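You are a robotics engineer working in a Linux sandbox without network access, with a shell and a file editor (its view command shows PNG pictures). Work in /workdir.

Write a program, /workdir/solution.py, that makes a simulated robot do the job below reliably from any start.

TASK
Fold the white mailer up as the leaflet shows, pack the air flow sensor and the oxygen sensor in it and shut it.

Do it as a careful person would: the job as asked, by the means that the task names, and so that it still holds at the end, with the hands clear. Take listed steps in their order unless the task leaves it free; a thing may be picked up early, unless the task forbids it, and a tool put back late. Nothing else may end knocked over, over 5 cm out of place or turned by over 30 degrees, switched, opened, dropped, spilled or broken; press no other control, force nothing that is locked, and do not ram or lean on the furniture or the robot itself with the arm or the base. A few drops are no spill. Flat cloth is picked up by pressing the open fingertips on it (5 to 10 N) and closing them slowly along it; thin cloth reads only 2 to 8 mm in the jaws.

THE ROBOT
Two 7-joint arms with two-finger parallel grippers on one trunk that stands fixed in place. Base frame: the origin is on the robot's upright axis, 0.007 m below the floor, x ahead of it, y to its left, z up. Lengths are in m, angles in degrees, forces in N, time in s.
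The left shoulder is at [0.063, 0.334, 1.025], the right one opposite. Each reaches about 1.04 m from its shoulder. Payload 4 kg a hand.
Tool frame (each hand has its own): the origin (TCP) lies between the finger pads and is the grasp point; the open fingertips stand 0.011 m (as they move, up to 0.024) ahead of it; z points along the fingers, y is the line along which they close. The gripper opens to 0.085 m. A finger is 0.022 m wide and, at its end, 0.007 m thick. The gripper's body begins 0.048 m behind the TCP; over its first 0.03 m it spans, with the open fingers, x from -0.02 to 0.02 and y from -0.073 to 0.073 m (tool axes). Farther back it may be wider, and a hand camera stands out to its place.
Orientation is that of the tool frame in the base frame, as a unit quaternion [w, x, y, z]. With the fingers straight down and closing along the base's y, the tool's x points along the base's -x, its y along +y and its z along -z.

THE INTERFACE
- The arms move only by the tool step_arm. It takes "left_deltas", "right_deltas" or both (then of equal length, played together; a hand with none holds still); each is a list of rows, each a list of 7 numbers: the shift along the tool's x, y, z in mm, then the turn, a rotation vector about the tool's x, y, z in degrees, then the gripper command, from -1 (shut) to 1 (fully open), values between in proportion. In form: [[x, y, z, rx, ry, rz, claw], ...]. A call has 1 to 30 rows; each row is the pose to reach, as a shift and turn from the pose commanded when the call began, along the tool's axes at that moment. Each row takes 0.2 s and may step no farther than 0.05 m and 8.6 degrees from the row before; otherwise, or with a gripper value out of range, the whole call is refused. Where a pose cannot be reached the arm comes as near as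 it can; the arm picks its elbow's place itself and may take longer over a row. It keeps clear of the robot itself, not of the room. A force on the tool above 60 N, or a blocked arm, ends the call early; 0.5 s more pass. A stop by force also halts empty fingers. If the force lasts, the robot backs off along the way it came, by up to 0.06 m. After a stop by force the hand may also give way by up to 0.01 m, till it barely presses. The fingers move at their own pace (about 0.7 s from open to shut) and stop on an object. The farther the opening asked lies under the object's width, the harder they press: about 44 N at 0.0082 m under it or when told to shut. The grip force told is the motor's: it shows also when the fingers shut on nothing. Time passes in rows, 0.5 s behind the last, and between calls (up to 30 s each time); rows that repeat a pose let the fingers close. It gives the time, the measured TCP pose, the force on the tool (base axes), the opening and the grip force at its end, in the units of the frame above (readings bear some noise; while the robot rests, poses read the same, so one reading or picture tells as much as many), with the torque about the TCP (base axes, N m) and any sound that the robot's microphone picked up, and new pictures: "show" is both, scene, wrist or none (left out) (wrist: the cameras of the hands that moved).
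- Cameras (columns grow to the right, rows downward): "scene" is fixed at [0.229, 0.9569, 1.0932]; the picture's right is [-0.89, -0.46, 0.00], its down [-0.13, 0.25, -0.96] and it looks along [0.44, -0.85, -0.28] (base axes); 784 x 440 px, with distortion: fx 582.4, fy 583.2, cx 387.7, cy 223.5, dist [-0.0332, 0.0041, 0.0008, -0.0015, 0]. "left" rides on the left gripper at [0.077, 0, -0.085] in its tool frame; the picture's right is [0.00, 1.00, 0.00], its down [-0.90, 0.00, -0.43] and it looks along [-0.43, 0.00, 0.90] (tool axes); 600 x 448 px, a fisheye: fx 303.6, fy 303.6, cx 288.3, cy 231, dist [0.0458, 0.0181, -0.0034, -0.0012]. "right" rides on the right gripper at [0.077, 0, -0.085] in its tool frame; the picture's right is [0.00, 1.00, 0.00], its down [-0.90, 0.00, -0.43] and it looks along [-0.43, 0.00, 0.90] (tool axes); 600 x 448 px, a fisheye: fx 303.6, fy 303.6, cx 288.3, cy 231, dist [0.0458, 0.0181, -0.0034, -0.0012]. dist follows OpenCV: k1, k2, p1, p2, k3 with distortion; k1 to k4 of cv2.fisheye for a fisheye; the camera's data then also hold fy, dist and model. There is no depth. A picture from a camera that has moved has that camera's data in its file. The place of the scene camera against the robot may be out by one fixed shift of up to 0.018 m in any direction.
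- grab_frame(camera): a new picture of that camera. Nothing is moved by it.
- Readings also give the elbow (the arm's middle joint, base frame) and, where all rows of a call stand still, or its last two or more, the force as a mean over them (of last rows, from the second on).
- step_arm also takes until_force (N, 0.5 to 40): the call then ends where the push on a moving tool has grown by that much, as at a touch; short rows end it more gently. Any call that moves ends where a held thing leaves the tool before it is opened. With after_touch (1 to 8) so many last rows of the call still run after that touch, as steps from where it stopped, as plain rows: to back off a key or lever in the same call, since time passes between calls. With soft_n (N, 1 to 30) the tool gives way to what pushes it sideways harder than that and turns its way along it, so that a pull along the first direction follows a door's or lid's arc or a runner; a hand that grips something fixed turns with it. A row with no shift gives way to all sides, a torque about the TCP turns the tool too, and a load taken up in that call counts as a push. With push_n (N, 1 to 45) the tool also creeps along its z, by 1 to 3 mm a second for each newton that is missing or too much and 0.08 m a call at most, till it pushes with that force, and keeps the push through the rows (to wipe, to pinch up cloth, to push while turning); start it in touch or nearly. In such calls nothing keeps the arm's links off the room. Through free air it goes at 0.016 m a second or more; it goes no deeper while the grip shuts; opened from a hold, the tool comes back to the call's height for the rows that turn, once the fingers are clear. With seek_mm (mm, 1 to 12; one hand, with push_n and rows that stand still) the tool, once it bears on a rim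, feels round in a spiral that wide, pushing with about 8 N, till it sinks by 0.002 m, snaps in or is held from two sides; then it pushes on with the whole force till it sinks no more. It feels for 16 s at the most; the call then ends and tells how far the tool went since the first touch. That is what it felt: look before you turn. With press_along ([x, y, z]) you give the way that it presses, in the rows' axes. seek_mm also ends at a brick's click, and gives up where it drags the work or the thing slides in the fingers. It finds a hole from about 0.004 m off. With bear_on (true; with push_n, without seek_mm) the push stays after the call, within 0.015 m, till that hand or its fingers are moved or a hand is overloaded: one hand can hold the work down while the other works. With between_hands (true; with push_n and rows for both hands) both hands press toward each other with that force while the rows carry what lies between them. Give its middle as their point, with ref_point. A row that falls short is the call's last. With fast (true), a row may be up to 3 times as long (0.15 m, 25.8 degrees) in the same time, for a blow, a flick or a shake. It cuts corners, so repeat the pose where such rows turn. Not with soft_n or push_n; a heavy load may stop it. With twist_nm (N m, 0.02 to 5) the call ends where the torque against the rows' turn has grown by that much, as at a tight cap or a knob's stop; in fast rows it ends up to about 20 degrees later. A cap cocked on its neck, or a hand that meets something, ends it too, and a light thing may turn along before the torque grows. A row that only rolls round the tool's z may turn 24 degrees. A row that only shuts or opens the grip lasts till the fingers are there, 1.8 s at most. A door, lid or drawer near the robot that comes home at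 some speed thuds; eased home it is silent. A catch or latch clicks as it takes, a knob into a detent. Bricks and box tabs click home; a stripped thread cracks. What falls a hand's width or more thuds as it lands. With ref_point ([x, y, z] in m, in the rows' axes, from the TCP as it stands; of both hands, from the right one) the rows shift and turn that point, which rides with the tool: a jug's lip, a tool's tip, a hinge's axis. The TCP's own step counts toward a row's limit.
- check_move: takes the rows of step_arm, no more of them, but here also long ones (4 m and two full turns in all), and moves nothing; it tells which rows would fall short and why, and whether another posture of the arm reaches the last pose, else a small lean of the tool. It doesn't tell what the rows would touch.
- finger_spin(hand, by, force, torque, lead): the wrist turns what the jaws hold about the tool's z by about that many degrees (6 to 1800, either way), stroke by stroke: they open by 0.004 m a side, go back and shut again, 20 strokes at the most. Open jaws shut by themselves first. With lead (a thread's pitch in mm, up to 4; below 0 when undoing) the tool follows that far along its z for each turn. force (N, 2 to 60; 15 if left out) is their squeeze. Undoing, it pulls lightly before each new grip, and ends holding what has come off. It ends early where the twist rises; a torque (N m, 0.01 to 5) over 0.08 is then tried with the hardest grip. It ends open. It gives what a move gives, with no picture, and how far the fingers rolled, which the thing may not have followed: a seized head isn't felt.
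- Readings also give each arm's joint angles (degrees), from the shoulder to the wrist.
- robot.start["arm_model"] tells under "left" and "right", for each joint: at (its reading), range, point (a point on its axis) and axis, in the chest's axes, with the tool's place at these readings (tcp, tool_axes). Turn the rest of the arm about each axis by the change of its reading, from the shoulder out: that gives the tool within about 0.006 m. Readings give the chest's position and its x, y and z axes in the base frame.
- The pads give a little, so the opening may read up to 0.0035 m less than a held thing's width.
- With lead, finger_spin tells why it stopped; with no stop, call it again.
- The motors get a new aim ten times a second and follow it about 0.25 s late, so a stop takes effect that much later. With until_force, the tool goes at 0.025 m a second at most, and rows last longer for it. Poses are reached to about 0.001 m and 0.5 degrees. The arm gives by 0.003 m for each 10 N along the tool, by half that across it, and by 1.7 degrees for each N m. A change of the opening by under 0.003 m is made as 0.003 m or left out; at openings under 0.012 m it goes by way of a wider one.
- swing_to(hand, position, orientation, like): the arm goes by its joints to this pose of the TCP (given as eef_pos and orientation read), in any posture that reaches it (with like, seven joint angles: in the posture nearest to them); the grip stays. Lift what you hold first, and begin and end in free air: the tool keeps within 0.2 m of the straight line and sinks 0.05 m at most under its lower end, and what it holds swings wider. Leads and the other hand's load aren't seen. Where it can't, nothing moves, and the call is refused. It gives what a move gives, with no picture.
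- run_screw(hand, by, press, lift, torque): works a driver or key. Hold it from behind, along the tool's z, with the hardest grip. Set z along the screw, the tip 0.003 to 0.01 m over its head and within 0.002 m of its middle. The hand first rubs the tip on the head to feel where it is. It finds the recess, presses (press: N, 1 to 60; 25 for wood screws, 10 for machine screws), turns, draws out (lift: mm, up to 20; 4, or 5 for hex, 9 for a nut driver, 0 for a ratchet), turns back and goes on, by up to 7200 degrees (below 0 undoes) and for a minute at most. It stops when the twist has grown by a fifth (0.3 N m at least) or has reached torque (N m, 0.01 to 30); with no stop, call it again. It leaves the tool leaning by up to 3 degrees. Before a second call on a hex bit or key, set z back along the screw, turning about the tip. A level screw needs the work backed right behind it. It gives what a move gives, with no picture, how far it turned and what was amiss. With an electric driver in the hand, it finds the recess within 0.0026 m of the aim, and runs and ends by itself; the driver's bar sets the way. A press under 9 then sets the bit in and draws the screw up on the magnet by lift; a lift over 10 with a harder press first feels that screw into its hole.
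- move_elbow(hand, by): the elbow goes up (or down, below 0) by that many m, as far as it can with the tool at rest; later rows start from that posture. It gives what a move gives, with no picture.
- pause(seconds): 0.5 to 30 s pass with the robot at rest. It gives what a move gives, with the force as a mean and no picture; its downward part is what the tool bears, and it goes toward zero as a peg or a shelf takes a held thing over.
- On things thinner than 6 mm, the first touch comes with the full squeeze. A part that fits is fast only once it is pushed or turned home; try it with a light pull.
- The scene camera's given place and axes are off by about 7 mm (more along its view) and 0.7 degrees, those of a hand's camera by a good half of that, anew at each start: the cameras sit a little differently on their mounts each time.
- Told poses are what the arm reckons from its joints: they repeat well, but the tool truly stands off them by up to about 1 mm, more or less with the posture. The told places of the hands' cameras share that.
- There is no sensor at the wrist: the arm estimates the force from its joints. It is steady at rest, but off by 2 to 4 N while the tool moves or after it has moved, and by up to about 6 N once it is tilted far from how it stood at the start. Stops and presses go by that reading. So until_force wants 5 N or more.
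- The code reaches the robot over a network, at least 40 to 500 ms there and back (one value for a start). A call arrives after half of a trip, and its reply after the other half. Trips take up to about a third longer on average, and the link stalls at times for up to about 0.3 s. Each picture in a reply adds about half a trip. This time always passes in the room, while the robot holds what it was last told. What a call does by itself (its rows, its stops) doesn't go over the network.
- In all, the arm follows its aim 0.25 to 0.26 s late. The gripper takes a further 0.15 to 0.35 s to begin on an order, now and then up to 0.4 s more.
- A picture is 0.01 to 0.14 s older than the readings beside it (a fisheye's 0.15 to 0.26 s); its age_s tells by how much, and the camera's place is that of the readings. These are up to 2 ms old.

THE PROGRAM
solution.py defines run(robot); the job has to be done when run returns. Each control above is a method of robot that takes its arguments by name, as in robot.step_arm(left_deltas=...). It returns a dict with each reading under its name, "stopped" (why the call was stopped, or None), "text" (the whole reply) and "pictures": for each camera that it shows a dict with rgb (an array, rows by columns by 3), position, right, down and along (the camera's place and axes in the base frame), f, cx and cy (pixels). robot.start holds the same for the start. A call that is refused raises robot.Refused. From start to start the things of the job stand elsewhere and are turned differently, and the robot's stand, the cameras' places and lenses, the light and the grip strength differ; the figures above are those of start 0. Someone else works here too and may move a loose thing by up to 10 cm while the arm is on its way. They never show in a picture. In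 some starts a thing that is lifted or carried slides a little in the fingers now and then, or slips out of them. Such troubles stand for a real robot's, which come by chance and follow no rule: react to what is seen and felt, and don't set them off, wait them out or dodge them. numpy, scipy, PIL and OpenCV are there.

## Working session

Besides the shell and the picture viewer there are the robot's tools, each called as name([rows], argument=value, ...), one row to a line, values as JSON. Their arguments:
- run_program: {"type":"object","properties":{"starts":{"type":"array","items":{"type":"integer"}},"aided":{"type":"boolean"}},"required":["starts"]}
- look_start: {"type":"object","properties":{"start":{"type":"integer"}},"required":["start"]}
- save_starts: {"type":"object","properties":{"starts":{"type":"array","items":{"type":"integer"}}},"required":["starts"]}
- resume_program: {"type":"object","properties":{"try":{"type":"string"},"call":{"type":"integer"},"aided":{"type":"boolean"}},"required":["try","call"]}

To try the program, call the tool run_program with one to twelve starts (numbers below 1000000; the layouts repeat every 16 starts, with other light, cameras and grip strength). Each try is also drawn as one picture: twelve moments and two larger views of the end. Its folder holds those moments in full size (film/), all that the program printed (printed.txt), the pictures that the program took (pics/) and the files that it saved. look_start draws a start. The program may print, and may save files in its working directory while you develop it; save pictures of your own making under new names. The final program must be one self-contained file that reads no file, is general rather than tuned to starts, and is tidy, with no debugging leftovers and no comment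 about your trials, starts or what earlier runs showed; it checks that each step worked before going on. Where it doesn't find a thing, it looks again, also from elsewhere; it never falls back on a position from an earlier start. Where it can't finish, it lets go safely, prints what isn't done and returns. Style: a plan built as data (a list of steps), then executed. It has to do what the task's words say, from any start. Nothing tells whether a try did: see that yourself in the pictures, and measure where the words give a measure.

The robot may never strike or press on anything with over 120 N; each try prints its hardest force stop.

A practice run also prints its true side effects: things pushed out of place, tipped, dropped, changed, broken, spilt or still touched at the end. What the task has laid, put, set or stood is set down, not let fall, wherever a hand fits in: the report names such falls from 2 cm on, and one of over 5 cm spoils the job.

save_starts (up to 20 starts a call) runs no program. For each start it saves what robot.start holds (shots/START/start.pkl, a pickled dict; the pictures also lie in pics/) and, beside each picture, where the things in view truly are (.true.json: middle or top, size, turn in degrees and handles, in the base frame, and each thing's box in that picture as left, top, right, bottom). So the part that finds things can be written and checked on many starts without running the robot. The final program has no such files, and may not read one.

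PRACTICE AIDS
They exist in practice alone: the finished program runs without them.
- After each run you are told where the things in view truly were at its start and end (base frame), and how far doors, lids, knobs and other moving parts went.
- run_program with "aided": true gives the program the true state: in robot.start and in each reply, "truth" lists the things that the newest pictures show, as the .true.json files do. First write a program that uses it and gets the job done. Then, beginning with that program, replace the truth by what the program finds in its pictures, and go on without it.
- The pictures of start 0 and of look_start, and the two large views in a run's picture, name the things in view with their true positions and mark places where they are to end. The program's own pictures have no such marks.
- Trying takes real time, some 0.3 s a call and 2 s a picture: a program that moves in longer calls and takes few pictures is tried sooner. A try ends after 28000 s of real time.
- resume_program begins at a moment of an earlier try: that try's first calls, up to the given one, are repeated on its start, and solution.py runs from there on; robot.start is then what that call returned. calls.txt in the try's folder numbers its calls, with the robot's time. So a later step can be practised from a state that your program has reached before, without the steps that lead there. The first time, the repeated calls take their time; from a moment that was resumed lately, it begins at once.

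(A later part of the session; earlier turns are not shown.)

```bash
cd /workdir; cat dev/p8_job.py
```

```text
# ---------------------------------------------------------------- the job

EASY_POSTURE = (0, 20, 0, 80, 0, 70, 40)
VIEWPOINTS = [(580, 450, 1090, 0), (640, 330, 1100, 5), (580, 270, 1040, 35), (480, 360, 1080, 25), (680, 200, 1060, 15)]
ELBOW = 130    # its height over the shoulder between the folds
ARM = 722      # from the shoulder to the wrist, at the most
WRIST = 310    # from the wrist to the TCP
OTHER = {"left": "right", "right": "left"}


def demand(holds, complaint):
    if not holds:
        raise Trouble(complaint)


class Job:
    def __init__(self, robot):
        self.arms = Arms(robot)
        self.eyes = Eyes(self.arms)
        self.trail = {}    # for each hand at work, the way it came
        self.site = None   # where the folding is done
        self.press = 1.0   # the share of the usual force with which a hand holds the card down
        self.packed = 0    # the clutter in the box from the sensors packed so far

    # ---- moving round the mailer

    def angle(self, name):
        return self.eyes.mailer.angles[name]

    def place(self, hand, station, origin=None):
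        """A station as (pose in the room, opening), aimed beyond by as much as the arm will give."""
        origin = self.eyes.mailer.pose if origin is None else origin
        pose = origin @ (station.pose if hand == "right" else mirrored(station.pose))
        load = origin[:3, :3] @ (station.load * (SIDE[hand], 1, 1))
        return shift(*-self.arms.give(hand, load)) @ pose, station.opening

    def aloft(self, hand, ahead, aside, height, lean):
        """High over the hand's own half of the bench, with its camera toward the middle."""
        return self.place(hand, finger((aside, ahead, height), turn(Y, lean), (0, 0, 0), 180), turn(Z, -90))

    def standby(self, hand):
        return self.aloft(hand, *VIEWPOINTS[2]) if self.site is None else self.place(hand, LOOKOUT, self.site)

    def reach(self, hand, path, then=()):
        """Goes through free air along poses in the room."""
        self.trail[hand] = self.trail.pop(hand, []) + path
        self.arms.travel({hand: path}, then)

    def stroke(self, hand, path, speed=80, spin=30, **options):
        """Goes slowly along poses in the room. Returns why it was stopped, or None."""
        self.trail[hand] = self.trail.pop(hand, []) + path
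        return self.arms.move(hand, *path, speed=speed, spin=spin, **options)

    def enter(self, hand, stations, then=()):
        self.reach(hand, [self.place(hand, s) for s in stations], [self.place(hand, s) for s in then])

    def work(self, hand, stations):
        """Runs a hand along stations in touch with the card."""
        if any(self.arms.force(holder)[2] < 13 for holder in self.arms.bearing):
            self.press = 0.8
            raise Trouble("the fingers of the holding hand gave way")
        stopped = self.stroke(hand, [self.place(hand, s) for s in stations])
        demand(not stopped, stopped)

    def leave(self, hand, stations=()):
        self.reach(hand, [self.place(hand, s) for s in stations] + [self.standby(hand)])
        del self.trail[hand]
        if self.site is not None:
            self.arms.set_elbow(hand, ELBOW)

    def rise(self, hand, height):
        """Lifts a hand straight up; from there it need not go back the way it came."""
        self.trail[hand] = []
        self.reach(hand, [(shift(z=height) @ self.arms.aim[hand], self.arms.jaws[hand])])

    def back_out(self):
        """Takes the hands back the way they came, which also sets down and lets go of what they hold."""
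        for hand in reversed(list(self.trail)):
            self.arms.ease(hand)
            trail = self.trail.pop(hand)
            nearest = np.argmin([np.dot(apart(self.arms.aim[hand], pose), (1, 2)) for pose, _ in trail])
            self.arms.move(hand, *trail[nearest::-1], speed=100, spin=35)
            self.leave(hand)

    def recover(self):
        """After trouble: draws the hands back, looks afresh, and puts the mailer back if it has been shifted."""
        self.back_out()
        if self.eyes.sensors or self.site is not None:
            self.eyes.look()
        if self.site is not None and self.angle("front") > 65 and self.angle("lid") < 25:
            distance, angle = apart(self.site, self.eyes.mailer.pose)
            if distance > 25 or angle > 7:
                self.unpinch_front("left", self.drag_to_site())
                self.eyes.look()

    def hold(self, hand, station, way_in, force):
        """Sets the fingers down on the card and keeps pressing."""
        self.enter(hand, [station.moved(*by) for by in way_in] + [station.moved(z=7)])
        self.stroke(hand, [self.place(hand, station.moved(z=-12))], until_force=6)
        error = self.arms.pose(hand)[2, 3] - self.place(hand, station)[0][2, 3]
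        demand(abs(error) < 9, "the holding hand did not land on the card")
        self.arms.bear(hand, force * self.press)

    def let_up(self, hand):
        self.arms.ease(hand)
        self.reach(hand, self.trail.pop(hand)[-3::-1])
        self.leave(hand)

    def pinch(self, hand, station, thickness):
        self.work(hand, [station.opened(self.arms.jaws[hand]), station.opened(0)])
        demand(thickness - 2 < self.arms.opening(hand) < thickness + 2.5, "the fingers did not get hold of the card")

    def pinch_front(self, hand):
        grip = front_pinch(self.angle("front"))
        way_in = [grip.opened(26).moved(*by) for by in ((60, -50, 100), (0, -14, 45))]
        self.enter(hand, way_in, [grip])
        self.pinch(hand, grip, 2 * CARD)
        return grip

    def unpinch_front(self, hand, grip):
        self.work(hand, [grip, grip.opened(26)])
        self.leave(hand, [grip.opened(26).moved(*by) for by in ((0, -10, 45), (60, -50, 100))])

    def drag_to_site(self):
        """Draws the mailer by its front wall with the left hand, which keeps hold of it."""
        grip = self.pinch_front("left")
        stopped = self.stroke("left", [self.place("left", grip, self.site)], speed=50, spin=15)
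        self.eyes.mailer = Mailer(self.site, self.eyes.mailer.angles)
        demand(not stopped, stopped)
        self.trail["left"] = [self.place("left", grip.opened(26).moved(*by)) for by in ((60, -50, 100), (0, -10, 45), (0, 0, 0))]
        return grip

    def bend(self, hand, behind, start, end, clear, way_in, way_out, via=()):
        """Carries a panel from start to end, waits there while the crease sets, and eases it back."""
        path = [behind(angle) for angle in spaced(start, end, 9)]
        if way_in:
            self.enter(hand, [*via, *(path[0].moved(*by) for by in way_in)], path)
        self.work(hand, path)
        self.arms.rest(7)
        peek('bent')
        self.work(hand, [behind(angle).moved() for angle in spaced(end, clear, 14)])
        self.leave(hand, [*(behind(clear).moved(*by) for by in way_out), *via])

    # ---- getting ready

    def unwind(self):
        """Brings both arms into a posture that leaves their joints room for the work."""
        for hand in sorted(HANDS, key=lambda hand: SIDE[hand] * self.arms.pose(hand)[1, 3]):
            self.arms.swing(hand, self.aloft(hand, *VIEWPOINTS[0])[0], EASY_POSTURE)

    def look_round(self, viewpoint):
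        self.arms.travel({hand: [self.aloft(hand, *viewpoint)] * 2 for hand in HANDS})
        self.eyes.overview += self.eyes.snap()

    def find_mailer(self):
        self.eyes.overview = []
        for count, viewpoint in enumerate(VIEWPOINTS, 1):
            self.look_round(viewpoint)
            if count >= 3 and self.eyes.discover(self.eyes.overview):
                return
        raise Trouble("the flat mailer is not seen")

    def feel_height(self):
        """Touches the blank's middle, since the cameras tell its height only roughly."""
        eyes = self.eyes
        point = apply(eyes.mailer.pose, (0, 30, CARD))
        hand = "left" if point[1] > 0 else "right"
        touch = self.poke(hand, point)
        self.reach(hand, [(shift(z=up) @ touch, 0) for up in (70, 22)])
        demand(self.stroke(hand, [(shift(z=-25) @ touch, 0)], until_force=5), "the blank is not felt")
        eyes.mailer = Mailer(shift(z=self.arms.pose(hand)[2, 3] - touch[2, 3] + 0.5) @ eyes.mailer.pose)
        self.let_up(hand)
        demand(eyes.calibrate(eyes.overview, 10) and eyes.bench.find_edge(eyes.overview, eyes.mailer),
               "the blank is not felt where it is seen")

    def find_contents(self):
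        eyes = self.eyes
        for viewpoint in VIEWPOINTS[::-1]:
            eyes.sensors = find_sensors(GRIPS, eyes.overview, eyes.mailer, eyes.bench)
            if len(eyes.sensors) == len(GRIPS):
                eyes.bench.chart(eyes.overview, eyes.mailer, eyes.sensors.values())
                eyes.look()
                return
            self.look_round(viewpoint)
        raise Trouble("the two sensors are not both seen")

    def at_edge(self):
        """The pose in which the blank's front wall overhangs the bench."""
        return self.eyes.bench.edge @ shift(75, 0, CARD) @ turn(Z, -90)

    def stretch(self, hand, point):
        """Toward which heading, and how far, the hand has to lean to reach a point."""
        home = (self.arms.shoulder(hand) - point)[:2]
        return heading(home), np.degrees(np.arcsin(np.clip((np.linalg.norm(home) - 700) / 334, 0, 0.7)))

    def poke(self, hand, point):
        """The pose that sets the shut fingertips on a point."""
        toward, lean = self.stretch(hand, point)
        return tips_at(point, leaning(toward - SIDE[hand] * 90, (toward, lean + 2)))

    def hand_for(self, name):
        return "left" if self.eyes.sensors[name][1, 3] > 0 else "right"

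    def spot_sensor(self, name, hand):
        """Looks for a sensor from where the hand is, and from above if it is not seen from there."""
        for viewpoint in (None, *VIEWPOINTS):
            if viewpoint:
                self.trail.pop(hand, None)
                self.arms.travel({hand: [self.aloft(hand, *viewpoint)]})
            found = find_sensors(self.eyes.sensors, self.eyes.snap([hand]), self.eyes.mailer, self.eyes.bench)
            if name in found:
                self.eyes.sensors[name] = found[name]
                return found[name]
        raise Trouble(f"the {name} is not seen")

    def is_handy(self, hand, pose, spare=0):
        """Whether the arm reaches a grip and the view over it, short of the wrist's end stop."""
        homes = [self.arms.shoulder(hand) - apply(p, (0, 0, -WRIST)) for p in (pose, view_over(pose))]
        return all(np.linalg.norm(home) < ARM - spare and cos(heading(pose[:, 0]) - heading(home)) < cos(28 + spare / 4)
                   for home in homes)

    def leaning_grips(self, name, hand, sensor):
        """Grips that lean more and more toward the shoulder, with the camera outward where that will do."""
        toward = heading(self.arms.shoulder(hand) - sensor[:3, 3]) - heading(sensor[:, 0])
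        sides = sorted((0, 180), key=lambda side: -cos(SIDE[hand] * 100 - heading(sensor[:, 0]) - side))
        return [GRIPS[name]._replace(camera_side=side, pitch=max(lean, 12) * cos(toward), roll=lean * sin(toward))
                for lean in range(0, 50, 3) for side in sides]

    def pick(self, name, hand, grips_for):
        """Takes hold of a sensor once a look from just above bears out its place. Returns the grip."""
        for _ in range(5):
            sensor = self.eyes.sensors[name]
            grip = next((grip for grip in grips_for(sensor) if self.is_handy(hand, grip.around(sensor))), None)
            demand(grip, f"the {name} lies out of reach")
            self.trail.pop(hand, None)
            self.reach(hand, [(view_over(grip.around(sensor)), 85)], [grip.around(sensor)])
            distance, angle = apart(sensor, self.spot_sensor(name, hand))
            if distance < 15 and angle < 15 and hand in self.trail:
                break
        else:
            raise Trouble(f"the {name} is not seen twice in one place")
        pose = grip.around(self.eyes.sensors[name])
        wide = shift(z=17 * abs(sin(grip.roll))) @ pose
        self.reach(hand, [(wide @ shift(z=-32), grip.width + 32)] * 2)
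        stopped = self.stroke(hand, [(wide, grip.width + 32)], until_force=8)
        demand(not stopped or apart(wide, self.arms.pose(hand))[0] < 5, f"the fingers landed on the {name}")
        self.stroke(hand, [(wide, grip.width + 32), (wide, grip.width + 8), (pose, grip.width + 8), (pose, 0)])
        log('grip', self.arms.opening(hand))
        demand(abs(self.arms.opening(hand) - grip.width) < 6, f"the fingers missed the {name}")
        return grip

    def carry(self, name, hand, grip, goal):
        """Carries a sensor just above the bench to stand over the goal, turning it the way that suits the wrist."""
        start = self.eyes.sensors[name]
        ways = []
        for extra in (0, 360, -360):
            swing = wrap(heading(goal[:, 0]) - heading(start[:, 0])) + extra
            ways.append([grip._replace(roll=grip.roll * (1 - s)).around(
                shift(*(goal - start)[:3, 3] * s + 14 * Z) @ start @ turn(Z, swing * s))
                for s in np.linspace(0, 1, int(abs(swing) / 15) + 3)])
        way = max(ways, key=lambda w: min(self.arms.chain[hand].margin(w, self.arms.joints(hand)), 8) - len(w) / 20)
        self.convey(name, hand, way, speed=130, spin=42)

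    def convey(self, name, hand, poses, **options):
        """Moves a held sensor along poses. If it slips out, the hand rises clear of it."""
        stopped = self.stroke(hand, [(pose, 0) for pose in poses], escapes=0, **options)
        if self.arms.opening(hand) < 8 or "left the" in str(stopped):
            self.eyes.sensors[name][:2, 3] = self.arms.pose(hand)[:2, 3]
            self.rise(hand, 80)
            raise Trouble(f"the {name} slipped out of the fingers")
        demand(not stopped or "until_force" in options, stopped)

    def park(self, name):
        """Moves a sensor that lies in the way of the folding, or badly for packing."""
        hand, sensors = self.hand_for(name), self.eyes.sensors
        others = [pose[:3, 3] for other, pose in sensors.items() if other != name]
        spot = parking_place(sensors[name][:3, 3], self.eyes.mailer.pose, self.at_edge(), self.eyes.bench, others,
                             flat(self.arms.shoulder(hand)))
        if np.linalg.norm(spot - sensors[name][:3, 3]) < 20 and self.is_handy(hand, GRIPS[name].around(sensors[name]), 20):
            return
        grip = self.pick(name, hand, partial(self.leaning_grips, name, hand))
        level = grip._replace(roll=0)
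        goals = [shift(*spot) @ turn(Z, heading(sensors[name][:, 0]) + by) for by in sorted(range(-180, 180, 10), key=abs)]
        goal = max(goals, key=lambda pose: all(self.is_handy(hand, g.around(pose), 40) for g in (level, GRIPS[name])))
        self.carry(name, hand, grip, goal)
        self.set_down(hand, level.around(goal), grip.width + 25)
        sensors[name] = goal
< truncated lines 290-307 >
...   return
            track, outcome = stroke
            hand = "left" if track[1:].imag.mean() > 0 else "right"
            path = [self.poke(hand, point) for point in raised(track, self.eyes.bench.height - 0.5)]
            self.reach(hand, [(shift(z=up) @ path[0], 0) for up in (70, 12)], path)
            self.stroke(hand, [(shift(z=-10) @ path[0], 0)], until_force=5)
            sunk = self.arms.pose(hand)[2, 3] - path[0][2, 3]
            if sunk < 6:
                self.stroke(hand, [(shift(z=sunk - 4) @ pose, 0) for pose in path[:1] + path + path[-1:]])
                log(f'  push {hand} {self.arms.force(hand)} to {outcome[:2, 3]} {heading(outcome[:, 0]):.0f}')
                self.eyes.mailer = Mailer(outcome)
            self.rise(hand, 70)
            self.leave(hand)
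        raise Trouble("the blank does not come to lie at the bench's edge")

    def sight_in(self):
        """Views the blank from several sides, so that the cameras measure well during the folding."""
        views = self.eyes.snap()
        self.site = self.eyes.mailer.pose
        for station in (finger((150, 60, 150), turn(Y, 12), (0, 0, 0), -110, 85),
                        finger((150, -10, 190), turn(Y, 12), (0, 0, 0), 100, 85), LOOKOUT):
            self.arms.travel({hand: [self.place(hand, station)] for hand in HANDS})
            views += self.eyes.snap()
        for hand in HANDS:
            self.arms.set_elbow(hand, ELBOW)
        demand(self.eyes.calibrate(views, 5), "the views of the blank do not agree")

    # ---- folding

    def fold_front(self):
        begun = self.angle("front")
        if begun < 72:
            self.hold("left", on_floor(28, 15, 8), [(0, 0, 110)], 38)
            self.eyes.expect({"front": 79})
            self.arms.set_elbow("right", -60)
            self.bend("right", behind_front, max(begun - 12, 0), 136, 55, [(0, -21, 50), (0, -21, 0)], [(0, -15, 40)],
                      [finger((90, -100, 100), np.eye(4), (0, 0, 0), 90)])
            self.let_up("left")
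            self.eyes.look()
        demand(self.angle("front") > 65, "the front wall does not stay up")

    def raise_back(self):
        """Tilts the blank by its front wall to get a finger under the lid, and lifts that."""
        if self.angle("back") > 30:
            return
        edge = self.eyes.bench.edge
        self.site = shift(np.clip(555, edge[0, 3] + 62, edge[0, 3] + 140), 0, edge[2, 3] + CARD) @ turn(Z, -90)
        self.drag_to_site()
        self.eyes.look(["right"])
        grip = Station(mirrored(inv(self.eyes.mailer.pose) @ self.arms.aim["left"]), 0)
        self.work("left", [grip.carried(shift(z=8) @ turn(Y, 15, (121, 0, 0)))])
        self.enter("right", [behind_lid(10).moved(*by) for by in ((50, 0, 60), (50, 0, 0))], map(behind_lid, (10, 85)))
        self.work("right", [behind_lid(10)])
        self.unpinch_front("left", grip)
        self.hold("left", on_floor(0, -12), [(0, 0, 110)], 38)
        self.eyes.expect({"back": 48})
        self.bend("right", behind_lid, 10, 85, 32, [], [(110, 0, 0)])
        self.let_up("left")
        self.eyes.look()
        demand(self.angle("back") > 30, "the lid does not stay up")

    def fold_back(self):
        begun = self.angle("back")
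        if begun < 72:
            self.hold("left", on_side(), [(30, 0, 70)], 33)
            self.eyes.expect({"back": 78})
            self.bend("right", behind_lid, begun - 10, 141, 60, [(110, 0, 0)], [(110, 0, 0)])
            self.let_up("left")
            self.eyes.look()
        demand(self.angle("back") > 65, "the back wall does not stay up")

    def fold_ears(self, hand):
        self.hold(OTHER[hand], on_side(), [(30, 0, 70)], 33)
        self.square_ears(hand)
        self.let_up(OTHER[hand])
        self.eyes.look()

    def square_ears(self, hand):
        """Bends a side's two ears in till they rest about square; one that stands out would jam the side wall."""
        for wall in ("back", "front"):
            name = f"{hand} {wall} ear"
            for end in (154, 162):
                begun = self.angle(name)
                if begun > 83:
                    break
                self.eyes.expect({wall: self.angle(wall) - 3, name: 87})
                self.bend(hand, partial(behind_ear, wall, self.angle(wall)), begun - 20, end, 50,
                          [(60, 0, 50), (30, 0, 0)], [(50, 0, 30)])
                self.eyes.look([hand])
            demand(self.angle(name) > 79, f"the {name} does not stay in")

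    def square_walls(self):
        """Draws the front and back wall upright by the left ears and pinches the right ears to keep them so."""
        grip = side_pinch()
        aim = np.array([88.0, 88.0])
        for _ in range(4):
            front, back = aim - (self.angle("front"), self.angle("back"))
            path = [on_ears(78 - (front + back) * s, 53 - (front + back) / 7 * s, (front - back) / 2 * s)
                    for s in np.linspace(0, 1, 6)]
            self.enter("right", [grip.opened(40).moved(*by) for by in ((90, -20, 110), (0, 0, 70))], [grip])
            self.enter("left", [on_ears(78, 100).moved(60), on_ears(78, 85)])
            self.work("left", path + path[-1:])
            peek('drawn')
            self.pinch("right", grip, 2 * CARD)
            self.leave("left", [path[-1].moved(z=35), path[-1].moved(60, 0, 50)])
            self.eyes.mailer = self.eyes.mailer.bent({"right front ear": 90, "right back ear": 90})
            self.eyes.expect({"front": 88, "back": 88})
            self.eyes.look()
            error = np.array([self.angle("front"), self.angle("back")]) - 88
            if np.abs(error).max() < 3:
                return Station(inv(self.eyes.mailer.pose) @ self.arms.aim["right"], 0)
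            aim -= np.clip(error, -2, 2)
            self.eyes.expect({"front": 78, "back": 78})
            self.back_out()
            self.eyes.look()
        raise Trouble("the front and back wall do not come upright")

    def roll_side(self, hand):
        """Lifts the box to get under a side, rolls that over the ears and locks it."""
        holder, clicks = OTHER[hand], self.arms.clicks
        if "front" in self.eyes.locked:
            grip = side_pinch()
            self.enter(holder, [grip.opened(34).moved(*by) for by in ((90, -20, 110), (0, 0, 70))], [grip])
            self.pinch(holder, grip, 6 * CARD)
        else:
            grip = self.square_walls()
        self.square_ears(hand)
        self.work(holder, [grip.carried(shift(z=14) @ turn(Y, 10, (100, 0, 0)))])
        path = [behind_side(total) for total in (*range(20, 251, 10), 255, 260, 265)] + [behind_side(270).opened(0)]
        self.enter(hand, [path[0].moved(*by) for by in ((50, 0, 70), (45, 0, 0))], path)
        self.work(hand, path[:1])
        self.work(holder, [grip])
        self.eyes.expect({f"{hand} outer": 35, f"{hand} rim": 8, f"{hand} inner": 7})
        self.work(hand, path[1:4])
        self.eyes.look()
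        demand(self.angle(f"{hand} outer") > 22, f"the {hand} side does not come up")
        demand(min(self.angle("front"), self.angle("back")) > 83, "the ears slipped in the fingers")
        self.eyes.expect({"front": 80, "back": 80, f"{hand} outer": 50, f"{hand} rim": 58, f"{hand} inner": 50})
        for stations in (path[4:], path[-5:], path[-5:]):
            for station in stations:    # one by one, since the fingers lag behind the arm
                self.work(hand, [station])
            self.arms.rest(1)
            if self.arms.opening(hand) < 8 * CARD:
                break
        demand(4 * CARD < self.arms.opening(hand) < 10 * CARD, f"the {hand} side does not close over its ears")
        self.seat_tab(hand, clicks)
        self.work(holder, [grip.opened(34)])
        self.leave(holder, [grip.opened(34).moved(*by) for by in ((0, 0, 70), (90, -20, 110))])
        self.eyes.lock(["front", "back"] + [f"{hand} {part}" for part in ("front ear", "back ear", "outer", "rim", "inner")])
        self.eyes.look()

    def seat_tab(self, hand, clicks):
        """Strokes the inner wall down so that its tab finds the slot, and presses on the rim till it clicks."""
        way_up = [beside_tab(8, 26), beside_tab(73, 26), on_rim(72).opened(26), on_rim(72)]
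        for _ in range(3):
            for height, opening in ((8, 13), (14, 13), (14, 9.3), (4, 9.3), (8, 26)):
                self.work(hand, [beside_tab(height, opening)])
            self.work(hand, way_up)
            self.work(hand, [on_rim(height) for height in (72, 62, 58)])
            for height in (52, 46, 40):
                self.work(hand, [on_rim(height + 3), on_rim(height), on_rim(height)])
                if self.arms.clicks > clicks:
                    self.leave(hand, [on_rim(100), on_rim(130).moved(90, -20)])
                    return
            self.work(hand, way_up[::-1])
        raise Trouble(f"the {hand} tab does not click into its slot")

    def fold_flap(self):
        begun = self.angle("flap")
        if begun < 45:
            grip = self.pinch_front("left")
            path = [flap_pinch(self.eyes.mailer.angles | {"flap": angle}) for angle in spaced(begun, 105, 7)]
            eased = [flap_pinch(self.eyes.mailer.angles | {"flap": angle}) for angle in spaced(105, 58, 7)]
            self.enter("right", [path[0].opened(30).moved(110), path[0].opened(30).moved(50)], path)
            self.eyes.expect({"flap": 58})
            self.pinch("right", path[0], 2 * CARD)
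            self.work("right", path)
            self.arms.rest(4)
            self.work("right", eased + [eased[-1].opened(30)])
            self.leave("right", [eased[-1].opened(30).moved(120)])
            self.unpinch_front("left", grip)
            self.eyes.look()
        demand(self.angle("flap") > 35, "the tuck flap does not stay bent")

    def fold_wing(self, hand):
        name, end = f"{hand} wing", 164
        for _ in range(2):
            begun = self.angle(name)
            if begun > 90:
                return
            grip = self.pinch_front(OTHER[hand])
            self.eyes.expect({name: 94})
            self.bend(hand, partial(behind_wing, self.eyes.mailer.angles), begun - 20, end, 75, [(70, 0, 0)], [(80, 0, 0)])
            self.unpinch_front(OTHER[hand], grip)
            self.eyes.look()
            end += 10
        demand(self.angle(name) > 88, f"the {name} does not stay in")

    def shut_lid(self):
        """Brings the lid down with its flap held bent, so that this goes in behind the front wall."""
        lid, flap = self.angle("lid") - 6, self.angle("flap") - 12
        self.hold("left", on_corner(), [(130, 0, 60), (25, 0, 25)], 25)
        path = [over_lid(lid, flap)] + [over_lid(max(lid, a), max(flap, b)) for a, b in (
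            (3, 70), (10, 90), (25, 108), (40, 118), (54, 120), (61, 120), (67, 113))]
        self.enter("right", [path[0].moved(*by) for by in ((170, 15, 15), (70, 15, 15))], path)
        self.eyes.mailer = self.eyes.mailer.bent({"flap": 88})
        self.eyes.expect({"lid": 92})
        self.work("right", path[:-2])
        peek('54')
        self.work("right", path[-2:] + [on_lid(angle) for angle in (72, 78, 84, 88, 91, 94)])
        self.arms.rest(3)
        self.leave("right", [on_lid(90).moved(20, 0, 50)])
        self.let_up("left")
        for hand in HANDS:
            self.enter(hand, [LOW_LOOKOUT])
        self.eyes.look()
        self.back_out()
        if self.angle("lid") < 84:
            self.eyes.expect({"flap": 70})
            raise Trouble("the lid is not shut")

    # ---- packing

    def pack(self, name):
        def has_arrived():
            return clutter(self.eyes.views, self.eyes.mailer) > self.packed + 700

        if not has_arrived():
            if not self.is_handy(self.hand_for(name), GRIPS[name].around(self.eyes.sensors[name])):
                self.park(name)
            self.lay_in(name)
            self.eyes.look()
        demand(has_arrived(), f"the {name} is not seen in the box")
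        self.packed = clutter(self.eyes.views, self.eyes.mailer)
        log('  packed', self.packed)
        del self.eyes.sensors[name]

    def lay_in(self, name):
        hand = self.hand_for(name)
        grip = self.pick(name, hand, lambda sensor: [GRIPS[name]])
        box = self.eyes.mailer.pose
        self.carry(name, hand, grip, box @ shift(SIDE[hand] * 240, 0, -2 * CARD) @ grip.berth)

        def over_berth(x, y, z):
            return grip.around(box @ shift(x, y, z) @ grip.berth)

        self.convey(name, hand, [over_berth(SIDE[hand] * 240, -5, 72), over_berth(0, -5, 72), over_berth(0, 0, 66)])
        peek('over')
        self.convey(name, hand, [over_berth(0, 0, 4)], until_force=6)
        demand(apart(over_berth(0, 0, 4), self.arms.pose(hand))[0] < 12, f"the {name} does not go into the box")
        self.set_down(hand, over_berth(0, 0, 0), grip.width + 8)
        peek('laid')
        self.reach(hand, [(box @ shift(SIDE[hand] * 130, -20, 30) @ inv(box) @ self.arms.aim[hand], grip.width + 8)])
        self.leave(hand)


PLAN = [
    ("bring the arms into working posture", Job.unwind),
    ("find the mailer", Job.find_mailer),
    ("feel how high it lies", Job.feel_height),
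    ("find the sensors", Job.find_contents),
    ("move the oxygen sensor out of the way", Job.park, "oxygen sensor"),
    ("move the air flow sensor out of the way", Job.park, "air flow sensor"),
    ("slide the blank to the bench's edge", Job.slide_to_edge),
    ("sight the cameras in", Job.sight_in),
    ("fold the front wall", Job.fold_front),
    ("raise the lid off the bench", Job.raise_back),
    ("fold the back wall", Job.fold_back),
    ("fold the right ears in", Job.fold_ears, "right"),
    ("fold the left ears in", Job.fold_ears, "left"),
    ("roll the left side over its ears", Job.roll_side, "left"),
    ("roll the right side over its ears", Job.roll_side, "right"),
    ("pack the oxygen sensor", Job.pack, "oxygen sensor"),
    ("pack the air flow sensor", Job.pack, "air flow sensor"),
    ("bend the tuck flap", Job.fold_flap),
    ("fold the right wing in", Job.fold_wing, "right"),
    ("fold the left wing in", Job.fold_wing, "left"),
    ("shut the lid", Job.shut_lid),
]


def attempt(job, what, action, args=()):
    """Runs a step; after trouble, draws the hands back, looks afresh and tries again."""
    for count in range(4):
        try:
            if count:
                job.recover()
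            action(job, *args)
            return True
        except (Trouble, job.arms.robot.Refused) as trouble:
            print(f"Trouble in the step '{what}': {trouble}")
            peek(f'TROUBLE {trouble}')
    return False


def run(robot):
    job = Job(robot)
    for number, (what, action, *args) in enumerate(PLAN):
        if not attempt(job, what, action, args):
            attempt(job, "let go and draw the hands back", Job.back_out)
            print("Not done: " + "; ".join(step[0] for step in PLAN[number:]))
            return
    print("The mailer is folded, packed and shut.")
```

```bash
cd /workdir; sed -n 288,310p dev/p8_job.py; cat dev/p7_eyes.py; cat dev/hooks.py dev/dbg.py; cat tmp/t11.py
```

```text
        self.set_down(hand, level.around(goal), grip.width + 25)
        sensors[name] = goal
        self.leave(hand)

    def set_down(self, hand, pose, opening):
        self.trail[hand] = []
        down = shift(z=0.5) @ pose
        self.arms.move(hand, (down, 0), (down, 0), speed=40)
        self.arms.move(hand, (down, 0), (down, opening), (down, opening))
        self.reach(hand, [(pose @ shift(z=-30), opening), (shift(z=65) @ pose @ shift(z=-30), opening)])

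    def slide_to_edge(self):
        """Pushes the blank, stroke by stroke, till its front wall overhangs the bench."""
        shoulders = [flat(self.arms.shoulder(hand)) for hand in HANDS]
        for _ in range(16):
            self.eyes.look()
            sensors = [pose[:3, 3] for pose in self.eyes.sensors.values()]
            stroke = plan_stroke(self.eyes.mailer.pose, self.at_edge(), self.eyes.bench, sensors, shoulders)
            if stroke is None:
                return
            track, outcome = stroke
            hand = "left" if track[1:].imag.mean() > 0 else "right"
            path = [self.poke(hand, point) for point in raised(track, self.eyes.bench.height - 0.5)]


# ---------------------------------------------------------------- keeping track

class Eyes:
    """Takes pictures with the hands' cameras and keeps what they have shown."""

    def __init__(self, arms):
        self.arms = arms
        self.mounts = {hand: np.eye(4) for hand in HANDS}
        self.overview = []    # the views of the bench as it was found
        self.views = []       # those of the last look
        self.bench = None
        self.mailer = None
        self.sensors = {}
        self.unsure = {}      # creases that were worked on since the last look, with the angles seen then
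        self.locked = {"floor"}

    def snap(self, hands=HANDS):
        self.arms.rest(0.5)
        balls = np.vstack([self.arms.balls(hand) for hand in HANDS])
        return [View(hand, self.arms.robot.grab_frame(camera=hand)["pictures"][hand], self.mounts[hand], balls)
                for hand in hands]

    def discover(self, views):
        """Finds the flat blank and the bench's edge anywhere within the arms' reach."""
        for height in (740, 770, 710):
            self.bench = Bench(shift(z=height))
            self.mailer = search_pose(views, Mailer(shift(620, 0, height)), self.bench, (220, 500), 180)
            if self.calibrate(views, 20, 20) and self.bench.find_edge(views, self.mailer):
                return True
        return False

    def calibrate(self, views, doubt, height_doubt=0.05):
        """Learns how the cameras sit from several views of the flat blank."""
        told = [view.pose for view in views]
        slack = {"x": doubt, "y": doubt, "z": height_doubt, "yaw": doubt / 3, "left": 3, "right": 3}
        mailer, (sought, found) = fit_mailer(views, self.mailer, self.bench, slack, (14, 10, 7, 4, 2, 2))
        good = found.sum() > max(0.75 * sought.sum(), 200)
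        for view, pose in zip(views, told):
            view.pose = view.pose if good else pose
        self.mounts |= {view.hand: self.mounts[view.hand] @ inv(pose) @ view.pose for view, pose in zip(views, told)}
        if good:
            self.mailer = mailer
            self.bench.edge[2, 3] = mailer.pose[2, 3] - CARD
        return good

    def expect(self, angles):
        """Notes creases that are about to change; the next look searches for them."""
        angles = {name: angle for name, angle in angles.items() if name not in self.locked}
        self.unsure |= {name: self.mailer.angles[name] for name in angles if name not in self.unsure}
        self.mailer = self.mailer.bent(angles)

    def lock(self, names):
        """Notes creases that are held square from now on."""
        self.mailer = self.mailer.bent(dict.fromkeys(names, 90.0))
        self.locked |= set(names)
        self.unsure = {}

    def look(self, hands=HANDS):
        """Measures the mailer's pose and creases anew, and searches farther afield if it is not as expected."""
        views = self.views = self.snap(hands)
        free = [] if self.mailer.is_flat else [name for name in PANELS if name not in self.locked]
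        slack = {"x": 8, "y": 8, "yaw": 4} | dict.fromkeys(free, 3)
        best = (0.0, None)
        for guess, span, creases in ((self.mailer, 0, self.unsure), (self.mailer, 45, self.unsure),
                                     (self.mailer.bent(self.unsure), 150, free), (self.mailer, 150, free)):
            trial = search_pose(views, guess, self.bench, (span, span), 0.4 * span) if span else guess
            trial, _ = fit_mailer(views, trial, self.bench, slack, (9, 6, 3))
            for name in creases:
                trial = trial.bent({other: guess.angles[other] for other in np.take(list(PANELS), carried_by(name))})
                trial = search_angle(views, trial, self.bench, name)
            trial, (sought, found) = fit_mailer(views, trial, self.bench, slack, (5, 3, 2, 2))
            best = max(best, (found.sum() / (sought.sum() + 10) - span / 2000, trial), key=lambda pair: pair[0])
            self.last = (sought, found, span)
            if best[0] > 0.75:
                break
        if best[0] < 0.55:
            raise Trouble("the mailer does not look as it should")
        self.mailer, self.unsure = best[1], {}
# ---- development hooks
import sys, traceback, base64, zlib
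_S = {'n': 0, 'truth': {}, 'job': None, 'calls': 0}
class Spy:
    def __init__(s, r): s.r = r; s.start = r.start; s.Refused = r.Refused
    def __getattr__(s, k):
        f = getattr(s.r, k)
        def g(*a, **o):
            x = f(*a, **o); _S['calls'] += 1
            if k == 'grab_frame': _S['truth'].update(tr(x))
            else:
                _S['truth'] = {}
                fr = [f.name for f in traceback.extract_stack()[:-1] if f.name not in ('run', 'attempt', 'play', 'move', 'travel', 'reach', 'stroke', 'g') and f.filename.endswith('solution.py')]
                with open('joints.txt', 'a') as J: builtins.print(x['time_s'], k[:4], '/'.join(fr[-3:]), *(f"{h[0].upper()}{len(o.get(h + '_deltas', []))} {np.array(x[h + '_joint angles']).astype(int).tolist()} w{x[h + '_opening'] * 1000:.0f} f{np.round(x[h + '_contact_force']).astype(int).tolist()}".replace(', ', ',') for h in HANDS if h + '_deltas' in o or o.get('hand') == h), file=J)
                with open('moves.pkl', 'ab') as J: pickle.dump((k, o, {n: v for n, v in x.items() if n not in ('pictures', 'truth')}), J)
                e = extra(x)
                if e and 'touch' not in e: log('   ', k, x['time_s'], e[:200])
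            return x
        return g
def _truth(): return {'truth': list(_S['truth'].values())}
SH = {v: SHORT[k] for k, v in LONG.items()}
def compare(tag, m):
    r = _truth(); o = f"  {tag} #{_S['n']} box {m.pose[:3, 3]} {heading(m.pose[:, 0]):.1f}"; T = true_named(r)
    if 'white mailer' in tr(r):
        B = true_box(r); o += f" err {(m.pose - B)[:3, 3]} {wrap(heading(m.pose[:, 0]) - heading(B[:, 0])):.1f}"
    log(o, ' '.join(f"{SH[k]}={v:.0f}" + (f"({v - T[k]:+.0f})" if k in T and abs(v - T[k]) > 1 else '' if k in T or not T else '?') for k, v in m.angles.items() if k != 'floor' and (abs(v) > 2.5 or abs(T.get(k, 0)) > 2.5)))
def _wrap(cls, name, after):
    f = getattr(cls, name)
    def g(s, *a, **o):
        x = f(s, *a, **o); after(s, x); return x
    setattr(cls, name, g)
def _snap(s, views):
    _S['n'] += 1
    d = dict(views=[(v.hand, {k: (cv2.imencode('.png', x)[1] if k == 'rgb' else x) for k, x in v.lens.items()}, s.mounts[v.hand], v.balls) for v in views], truth=_truth(),
             mailer=s.mailer and (s.mailer.pose, s.mailer.angles), edge=s.bench and s.bench.edge, unsure=dict(s.unsure), locked=set(s.locked), sensors=dict(s.sensors), step=_S.get('step'))
    pickle.dump(d, open(f"v{_S['n']:03d}.pkl", 'wb'))
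_wrap(Eyes, 'snap', _snap)
_wrap(Eyes, 'look', lambda s, x: compare(f'look {int(s.last[1].sum())}/{int(s.last[0].sum())}' + (f' span{s.last[2]}' if s.last[2] else ''), s.mailer))
_wrap(Eyes, 'calibrate', lambda s, x: compare(f'calib {x} ' + ' '.join(f'{m[:3, 3]}{rotvec(m)}' for m in s.mounts.values()), s.mailer))
_fs = find_sensors
def find_sensors(names, views, *a, **o):
    x = _fs(names, views, *a, **o); T = _S['truth']
    log(f"  sensors #{_S['n']}", ' '.join(f'{k[:3]}:{max([s + .3 for s, n, p, _ in find_sensors.offers if n == k], default=0):.2f}' for k in names), ' '.join(f"{n[:3]} {p[:2, 3]} {heading(p[:, 0]):.0f}" + (f" err {(p[:3, 3] - np.multiply(T[n]['centre'], 1000)) @ p[:3, :3]} {wrap(heading(p[:, 0]) - T[n]['yaw']):.0f}" if n in T else '') for n, p in x.items()))
    return x
def peek(tag):
    j = _S['job']; a = j.arms
    see = PEEK or 'TROUBLE' in tag
    if see: j.eyes.snap()
    r = _truth() if see else a.reading
    log(f"  peek {tag} #{_S['n']} t={a.reading['time_s']} L{a.force('left')} R{a.force('right')} {state(r)}")
    if 'TROUBLE' in tag and STRICT and _S['step'] >= STRICT: raise RuntimeError(traceback.format_exc()[-500:])
def _save(j):
    e = j.eyes
    return dict(mounts=e.mounts, bench=e.bench and (e.bench.edge, None if e.bench.clearance is None else np.uint8(np.minimum(e.bench.clearance, 255))), mailer=e.mailer and (e.mailer.pose, e.mailer.angles),
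                sensors=e.sensors, unsure=e.unsure, locked=e.locked, job={k: v for k, v in vars(j).items() if k not in ('arms', 'eyes')}, aim=j.arms.aim, jaws=j.arms.jaws, time=j.arms.reading['time_s'])
def _load(j, d):
    e = j.eyes; e.mounts, e.sensors, e.unsure, e.locked = d['mounts'], d['sensors'], d['unsure'], d['locked']
    e.bench = Bench(d['bench'][0]); e.bench.clearance = d['bench'][1].astype(float); e.mailer = Mailer(*d['mailer']); vars(j).update(d['job']); e.unsure = dict(e.unsure or {}); j.site = j.site if j.site is not None or not d['job'].get('beside_mailer') else e.mailer.pose; j.arms.aim, j.arms.jaws = d['aim'], d['jaws']
def run(robot):
    j = _S['job'] = Job(Spy(robot))
    if STATE: _load(j, pickle.loads(zlib.decompress(base64.b64decode(STATE))))
    for k, (what, action, *args) in list(enumerate(PLAN))[FIRST:LAST + 1]:
        pickle.dump(_save(j), open(f'state{k}.pkl', 'wb')); _S['step'] = k
        log(f"STEP {k} {what} t={j.arms.reading['time_s']}")
        try:
            if 'attempt' in globals():
                if not attempt(j, what, action, args): log('FAILED'); break
            else: action(j, *args)
        except Exception:
            log('FAILED', ' <'.join(f'{f.name}:{f.lineno}' for f in traceback.extract_tb((sys.exc_info()[1].__context__ or sys.exc_info()[1]).__traceback__)[::-1]), repr(sys.exc_info()[1])[-200:]); log(*(j.arms.joints(h).astype(int) for h in HANDS), [j.arms.opening(h) for h in HANDS]); j.eyes.snap(); log(state(_truth())); break
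    else:
        pickle.dump(_save(j), open(f'state{k + 1}.pkl', 'wb')); log('ALL DONE', j.arms.reading['time_s'])
import pickle, json, time
np.set_printoptions(precision=1, suppress=True, linewidth=200)
SHORT = {'front wall':'F','back wall':'B','left front ear':'eLF','right front ear':'eRF','left back ear':'eLB','right back ear':'eRB','left outer wall':'Lo','left wall top':'Lt','left inner wall':'Li','right outer wall':'Ro','right wall top':'Rt','right inner wall':'Ri','lid':'lid','left lid wing':'wL','right lid wing':'wR','tuck flap':'tuck'}
def tr(r): return {t['name']: t for t in (r.get('truth') or [])}
LONG = {'front wall':'front','back wall':'back','tuck flap':'flap','lid':'lid'}
for _s in ('left','right'):
    LONG.update({_s+' front ear':_s+' front ear',_s+' back ear':_s+' back ear',_s+' outer wall':_s+' outer',_s+' wall top':_s+' rim',_s+' inner wall':_s+' inner',_s+' lid wing':_s+' wing'})
def true_named(r):
    t = tr(r)
    return {s: t['white mailer ' + n]['now'] for n, s in LONG.items() if 'white mailer ' + n in t}
def true_box(r):
    t = tr(r); m = t['white mailer']; ang = true_named(r)
    A = [np.zeros(3)]; W = [np.array(m['centre']) * 1000]
    for n, s in LONG.items():
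        if s not in ang: continue
        chain = s; ok = True
        while PANELS[chain][0] != 'floor':
            chain = PANELS[chain][0]; ok &= chain in ang
        if not ok: continue
        p = np.array(PANELS[s][1], float)
        if 'ear' in s: p[1] = 81.3 if 'back' in s else -81.3
        if 'wing' in s: p[1] = 157.9
        A.append(apply(panel_pose(s, ang), p)); W.append(np.array(t['white mailer ' + n]['pivot']) * 1000)
    A = np.array(A); W = np.array(W); a = A - A.mean(0); w = W - W.mean(0)
    yaw = np.degrees(np.arctan2((a[:, 0] * w[:, 1] - a[:, 1] * w[:, 0]).sum(), (a[:, :2] * w[:, :2]).sum())) if len(A) > 3 else m['yaw']
    return shift(*W.mean(0)) @ turn(Z, yaw) @ shift(*-A.mean(0))
def true_angles(r):
    t = tr(r)
    return {s: t['white mailer ' + n]['now'] for n, s in SHORT.items() if 'white mailer ' + n in t}
def state(r):
    t = tr(r); m = t.get('white mailer')
    B = true_box(r) if m else None
    return (f"box {B[:3, 3]} {heading(B[:, 0]):.1f} t{m['tilt']} " if m else '') + ' '.join(f'{k}={v:.0f}' for k, v in true_angles(r).items() if abs(v) > 0.6)
KNOWN = ('time_s', 'left_', 'right_', 'chest', 'left joints allow', 'right joints allow')
def extra(r): return ' | '.join(l for l in r['text'].split('\n') if not l.startswith(KNOWN)).replace("the force on the tool changed by as much as was asked; the commanded pose now lies on the row's line, as far along as the tool got", 'touch')
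def say(tag, a):
    r = a.reading
    print(f"{tag}: t={r['time_s']} L{a.force('left')} R{a.force('right')} {state(r)} {extra(r)}")
import builtins
_logf = [None]
def log(*x):
    if _logf[0] is None: _logf[0] = open('log.txt', 'w')
    builtins.print(*x, file=_logf[0], flush=True)
def say(tag, a):
    r = a.reading
    log(f"{tag}: t={r['time_s']} L{a.force('left')} R{a.force('right')} {state(r)} {extra(r)}")
"""offline replay of looks: t11.py RUNGLOB [steps]"""
import sys,re
exec(open('/workdir/dev/vis.py').read()); exec(open('/workdir/dev/dbg.py').read())
from multiprocessing import Pool
SH = {v: SHORT[k] for k, v in LONG.items()}
def sa(views, mailer, bench, name):
    A=np.arange(-10,125,1.5); S=[]
    for a in A:
        t=mailer.bent({name:a}); s=-abs(a-mailer.angles[name])/30
        for v in views:
            _,p,_,ac=v.marks(t,bench,carried_by(name)); s+=(v.steps(p,1.8*ac)-0.35).sum()
        S.append(s)
    S=np.array(S); k=S.argmax(); far=np.abs(A-A[k])>8; k2=np.where(far,S,-999).argmax()
    M.append((name,A[k],S[k],A[k2],S[k2])); return mailer.bent({name:A[k]})
search_angle=sa
def one(f):
    global M; M=[]
    d=load_snap(f); e=Eyes(None); e.bench=Bench(d['edge']); e.bench.clearance=pickle.load(open(sorted(glob.glob(f.rsplit('/',1)[0]+'/state*.pkl'))[-1],'rb'))['bench'][1].astype(float)
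    e.mailer=Mailer(*d['mailer']); e.unsure=d['unsure']; e.locked=d['locked']; e.snap=lambda h:d['V']
    if d['step'] in (11,12) and len(e.unsure)==1: e.unsure=[e.unsure[0].split()[1]]+e.unsure
    if d['step']==20 and 'flap' in e.unsure: e.unsure=['lid']; e.mailer=e.mailer.bent({'lid':92,'flap':88})
    try: e.look()
    except Trouble: return f"{f[5:]} s{d['step']} FAIL"
    T=true_named(d['truth']); err={SH[k]:round(v-T[k]) for k,v in e.mailer.angles.items() if k in T and k not in e.locked and abs(v-T[k])>3.4}
    q=e.last[1].sum()/e.last[0].sum(); weak=[f"{SH[n]} {a:.0f}:{s:.0f} vs {b:.0f}:{t:.0f}" for n,a,s,b,t in M if s-t<8]
    pe=np.abs((e.mailer.pose-true_box(d['truth']))[:2,3]).max() if 'white mailer' in tr(d['truth']) else 0
    if err or weak or q<0.72 or pe>2.2: return f"{f[5:]} s{d['step']} q{q:.2f} pe{pe:.1f} {err} {weak}"
F=[]
for r in sorted(glob.glob('runs/'+sys.argv[1])):
    for l in open(r+'/log.txt'):
        if l.startswith('STEP'): st=int(l.split()[1])
        if l.startswith('  look') and (st in map(int,sys.argv[2:]) if sys.argv[2:] else st>=8): F.append(f"{r}/v{int(re.search(r'#([0-9]+)',l)[1]):03d}.pkl")
with Pool(2) as p:
    for o in p.imap(one,F):
        if o: print(o,flush=True)
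print(len(F))
```

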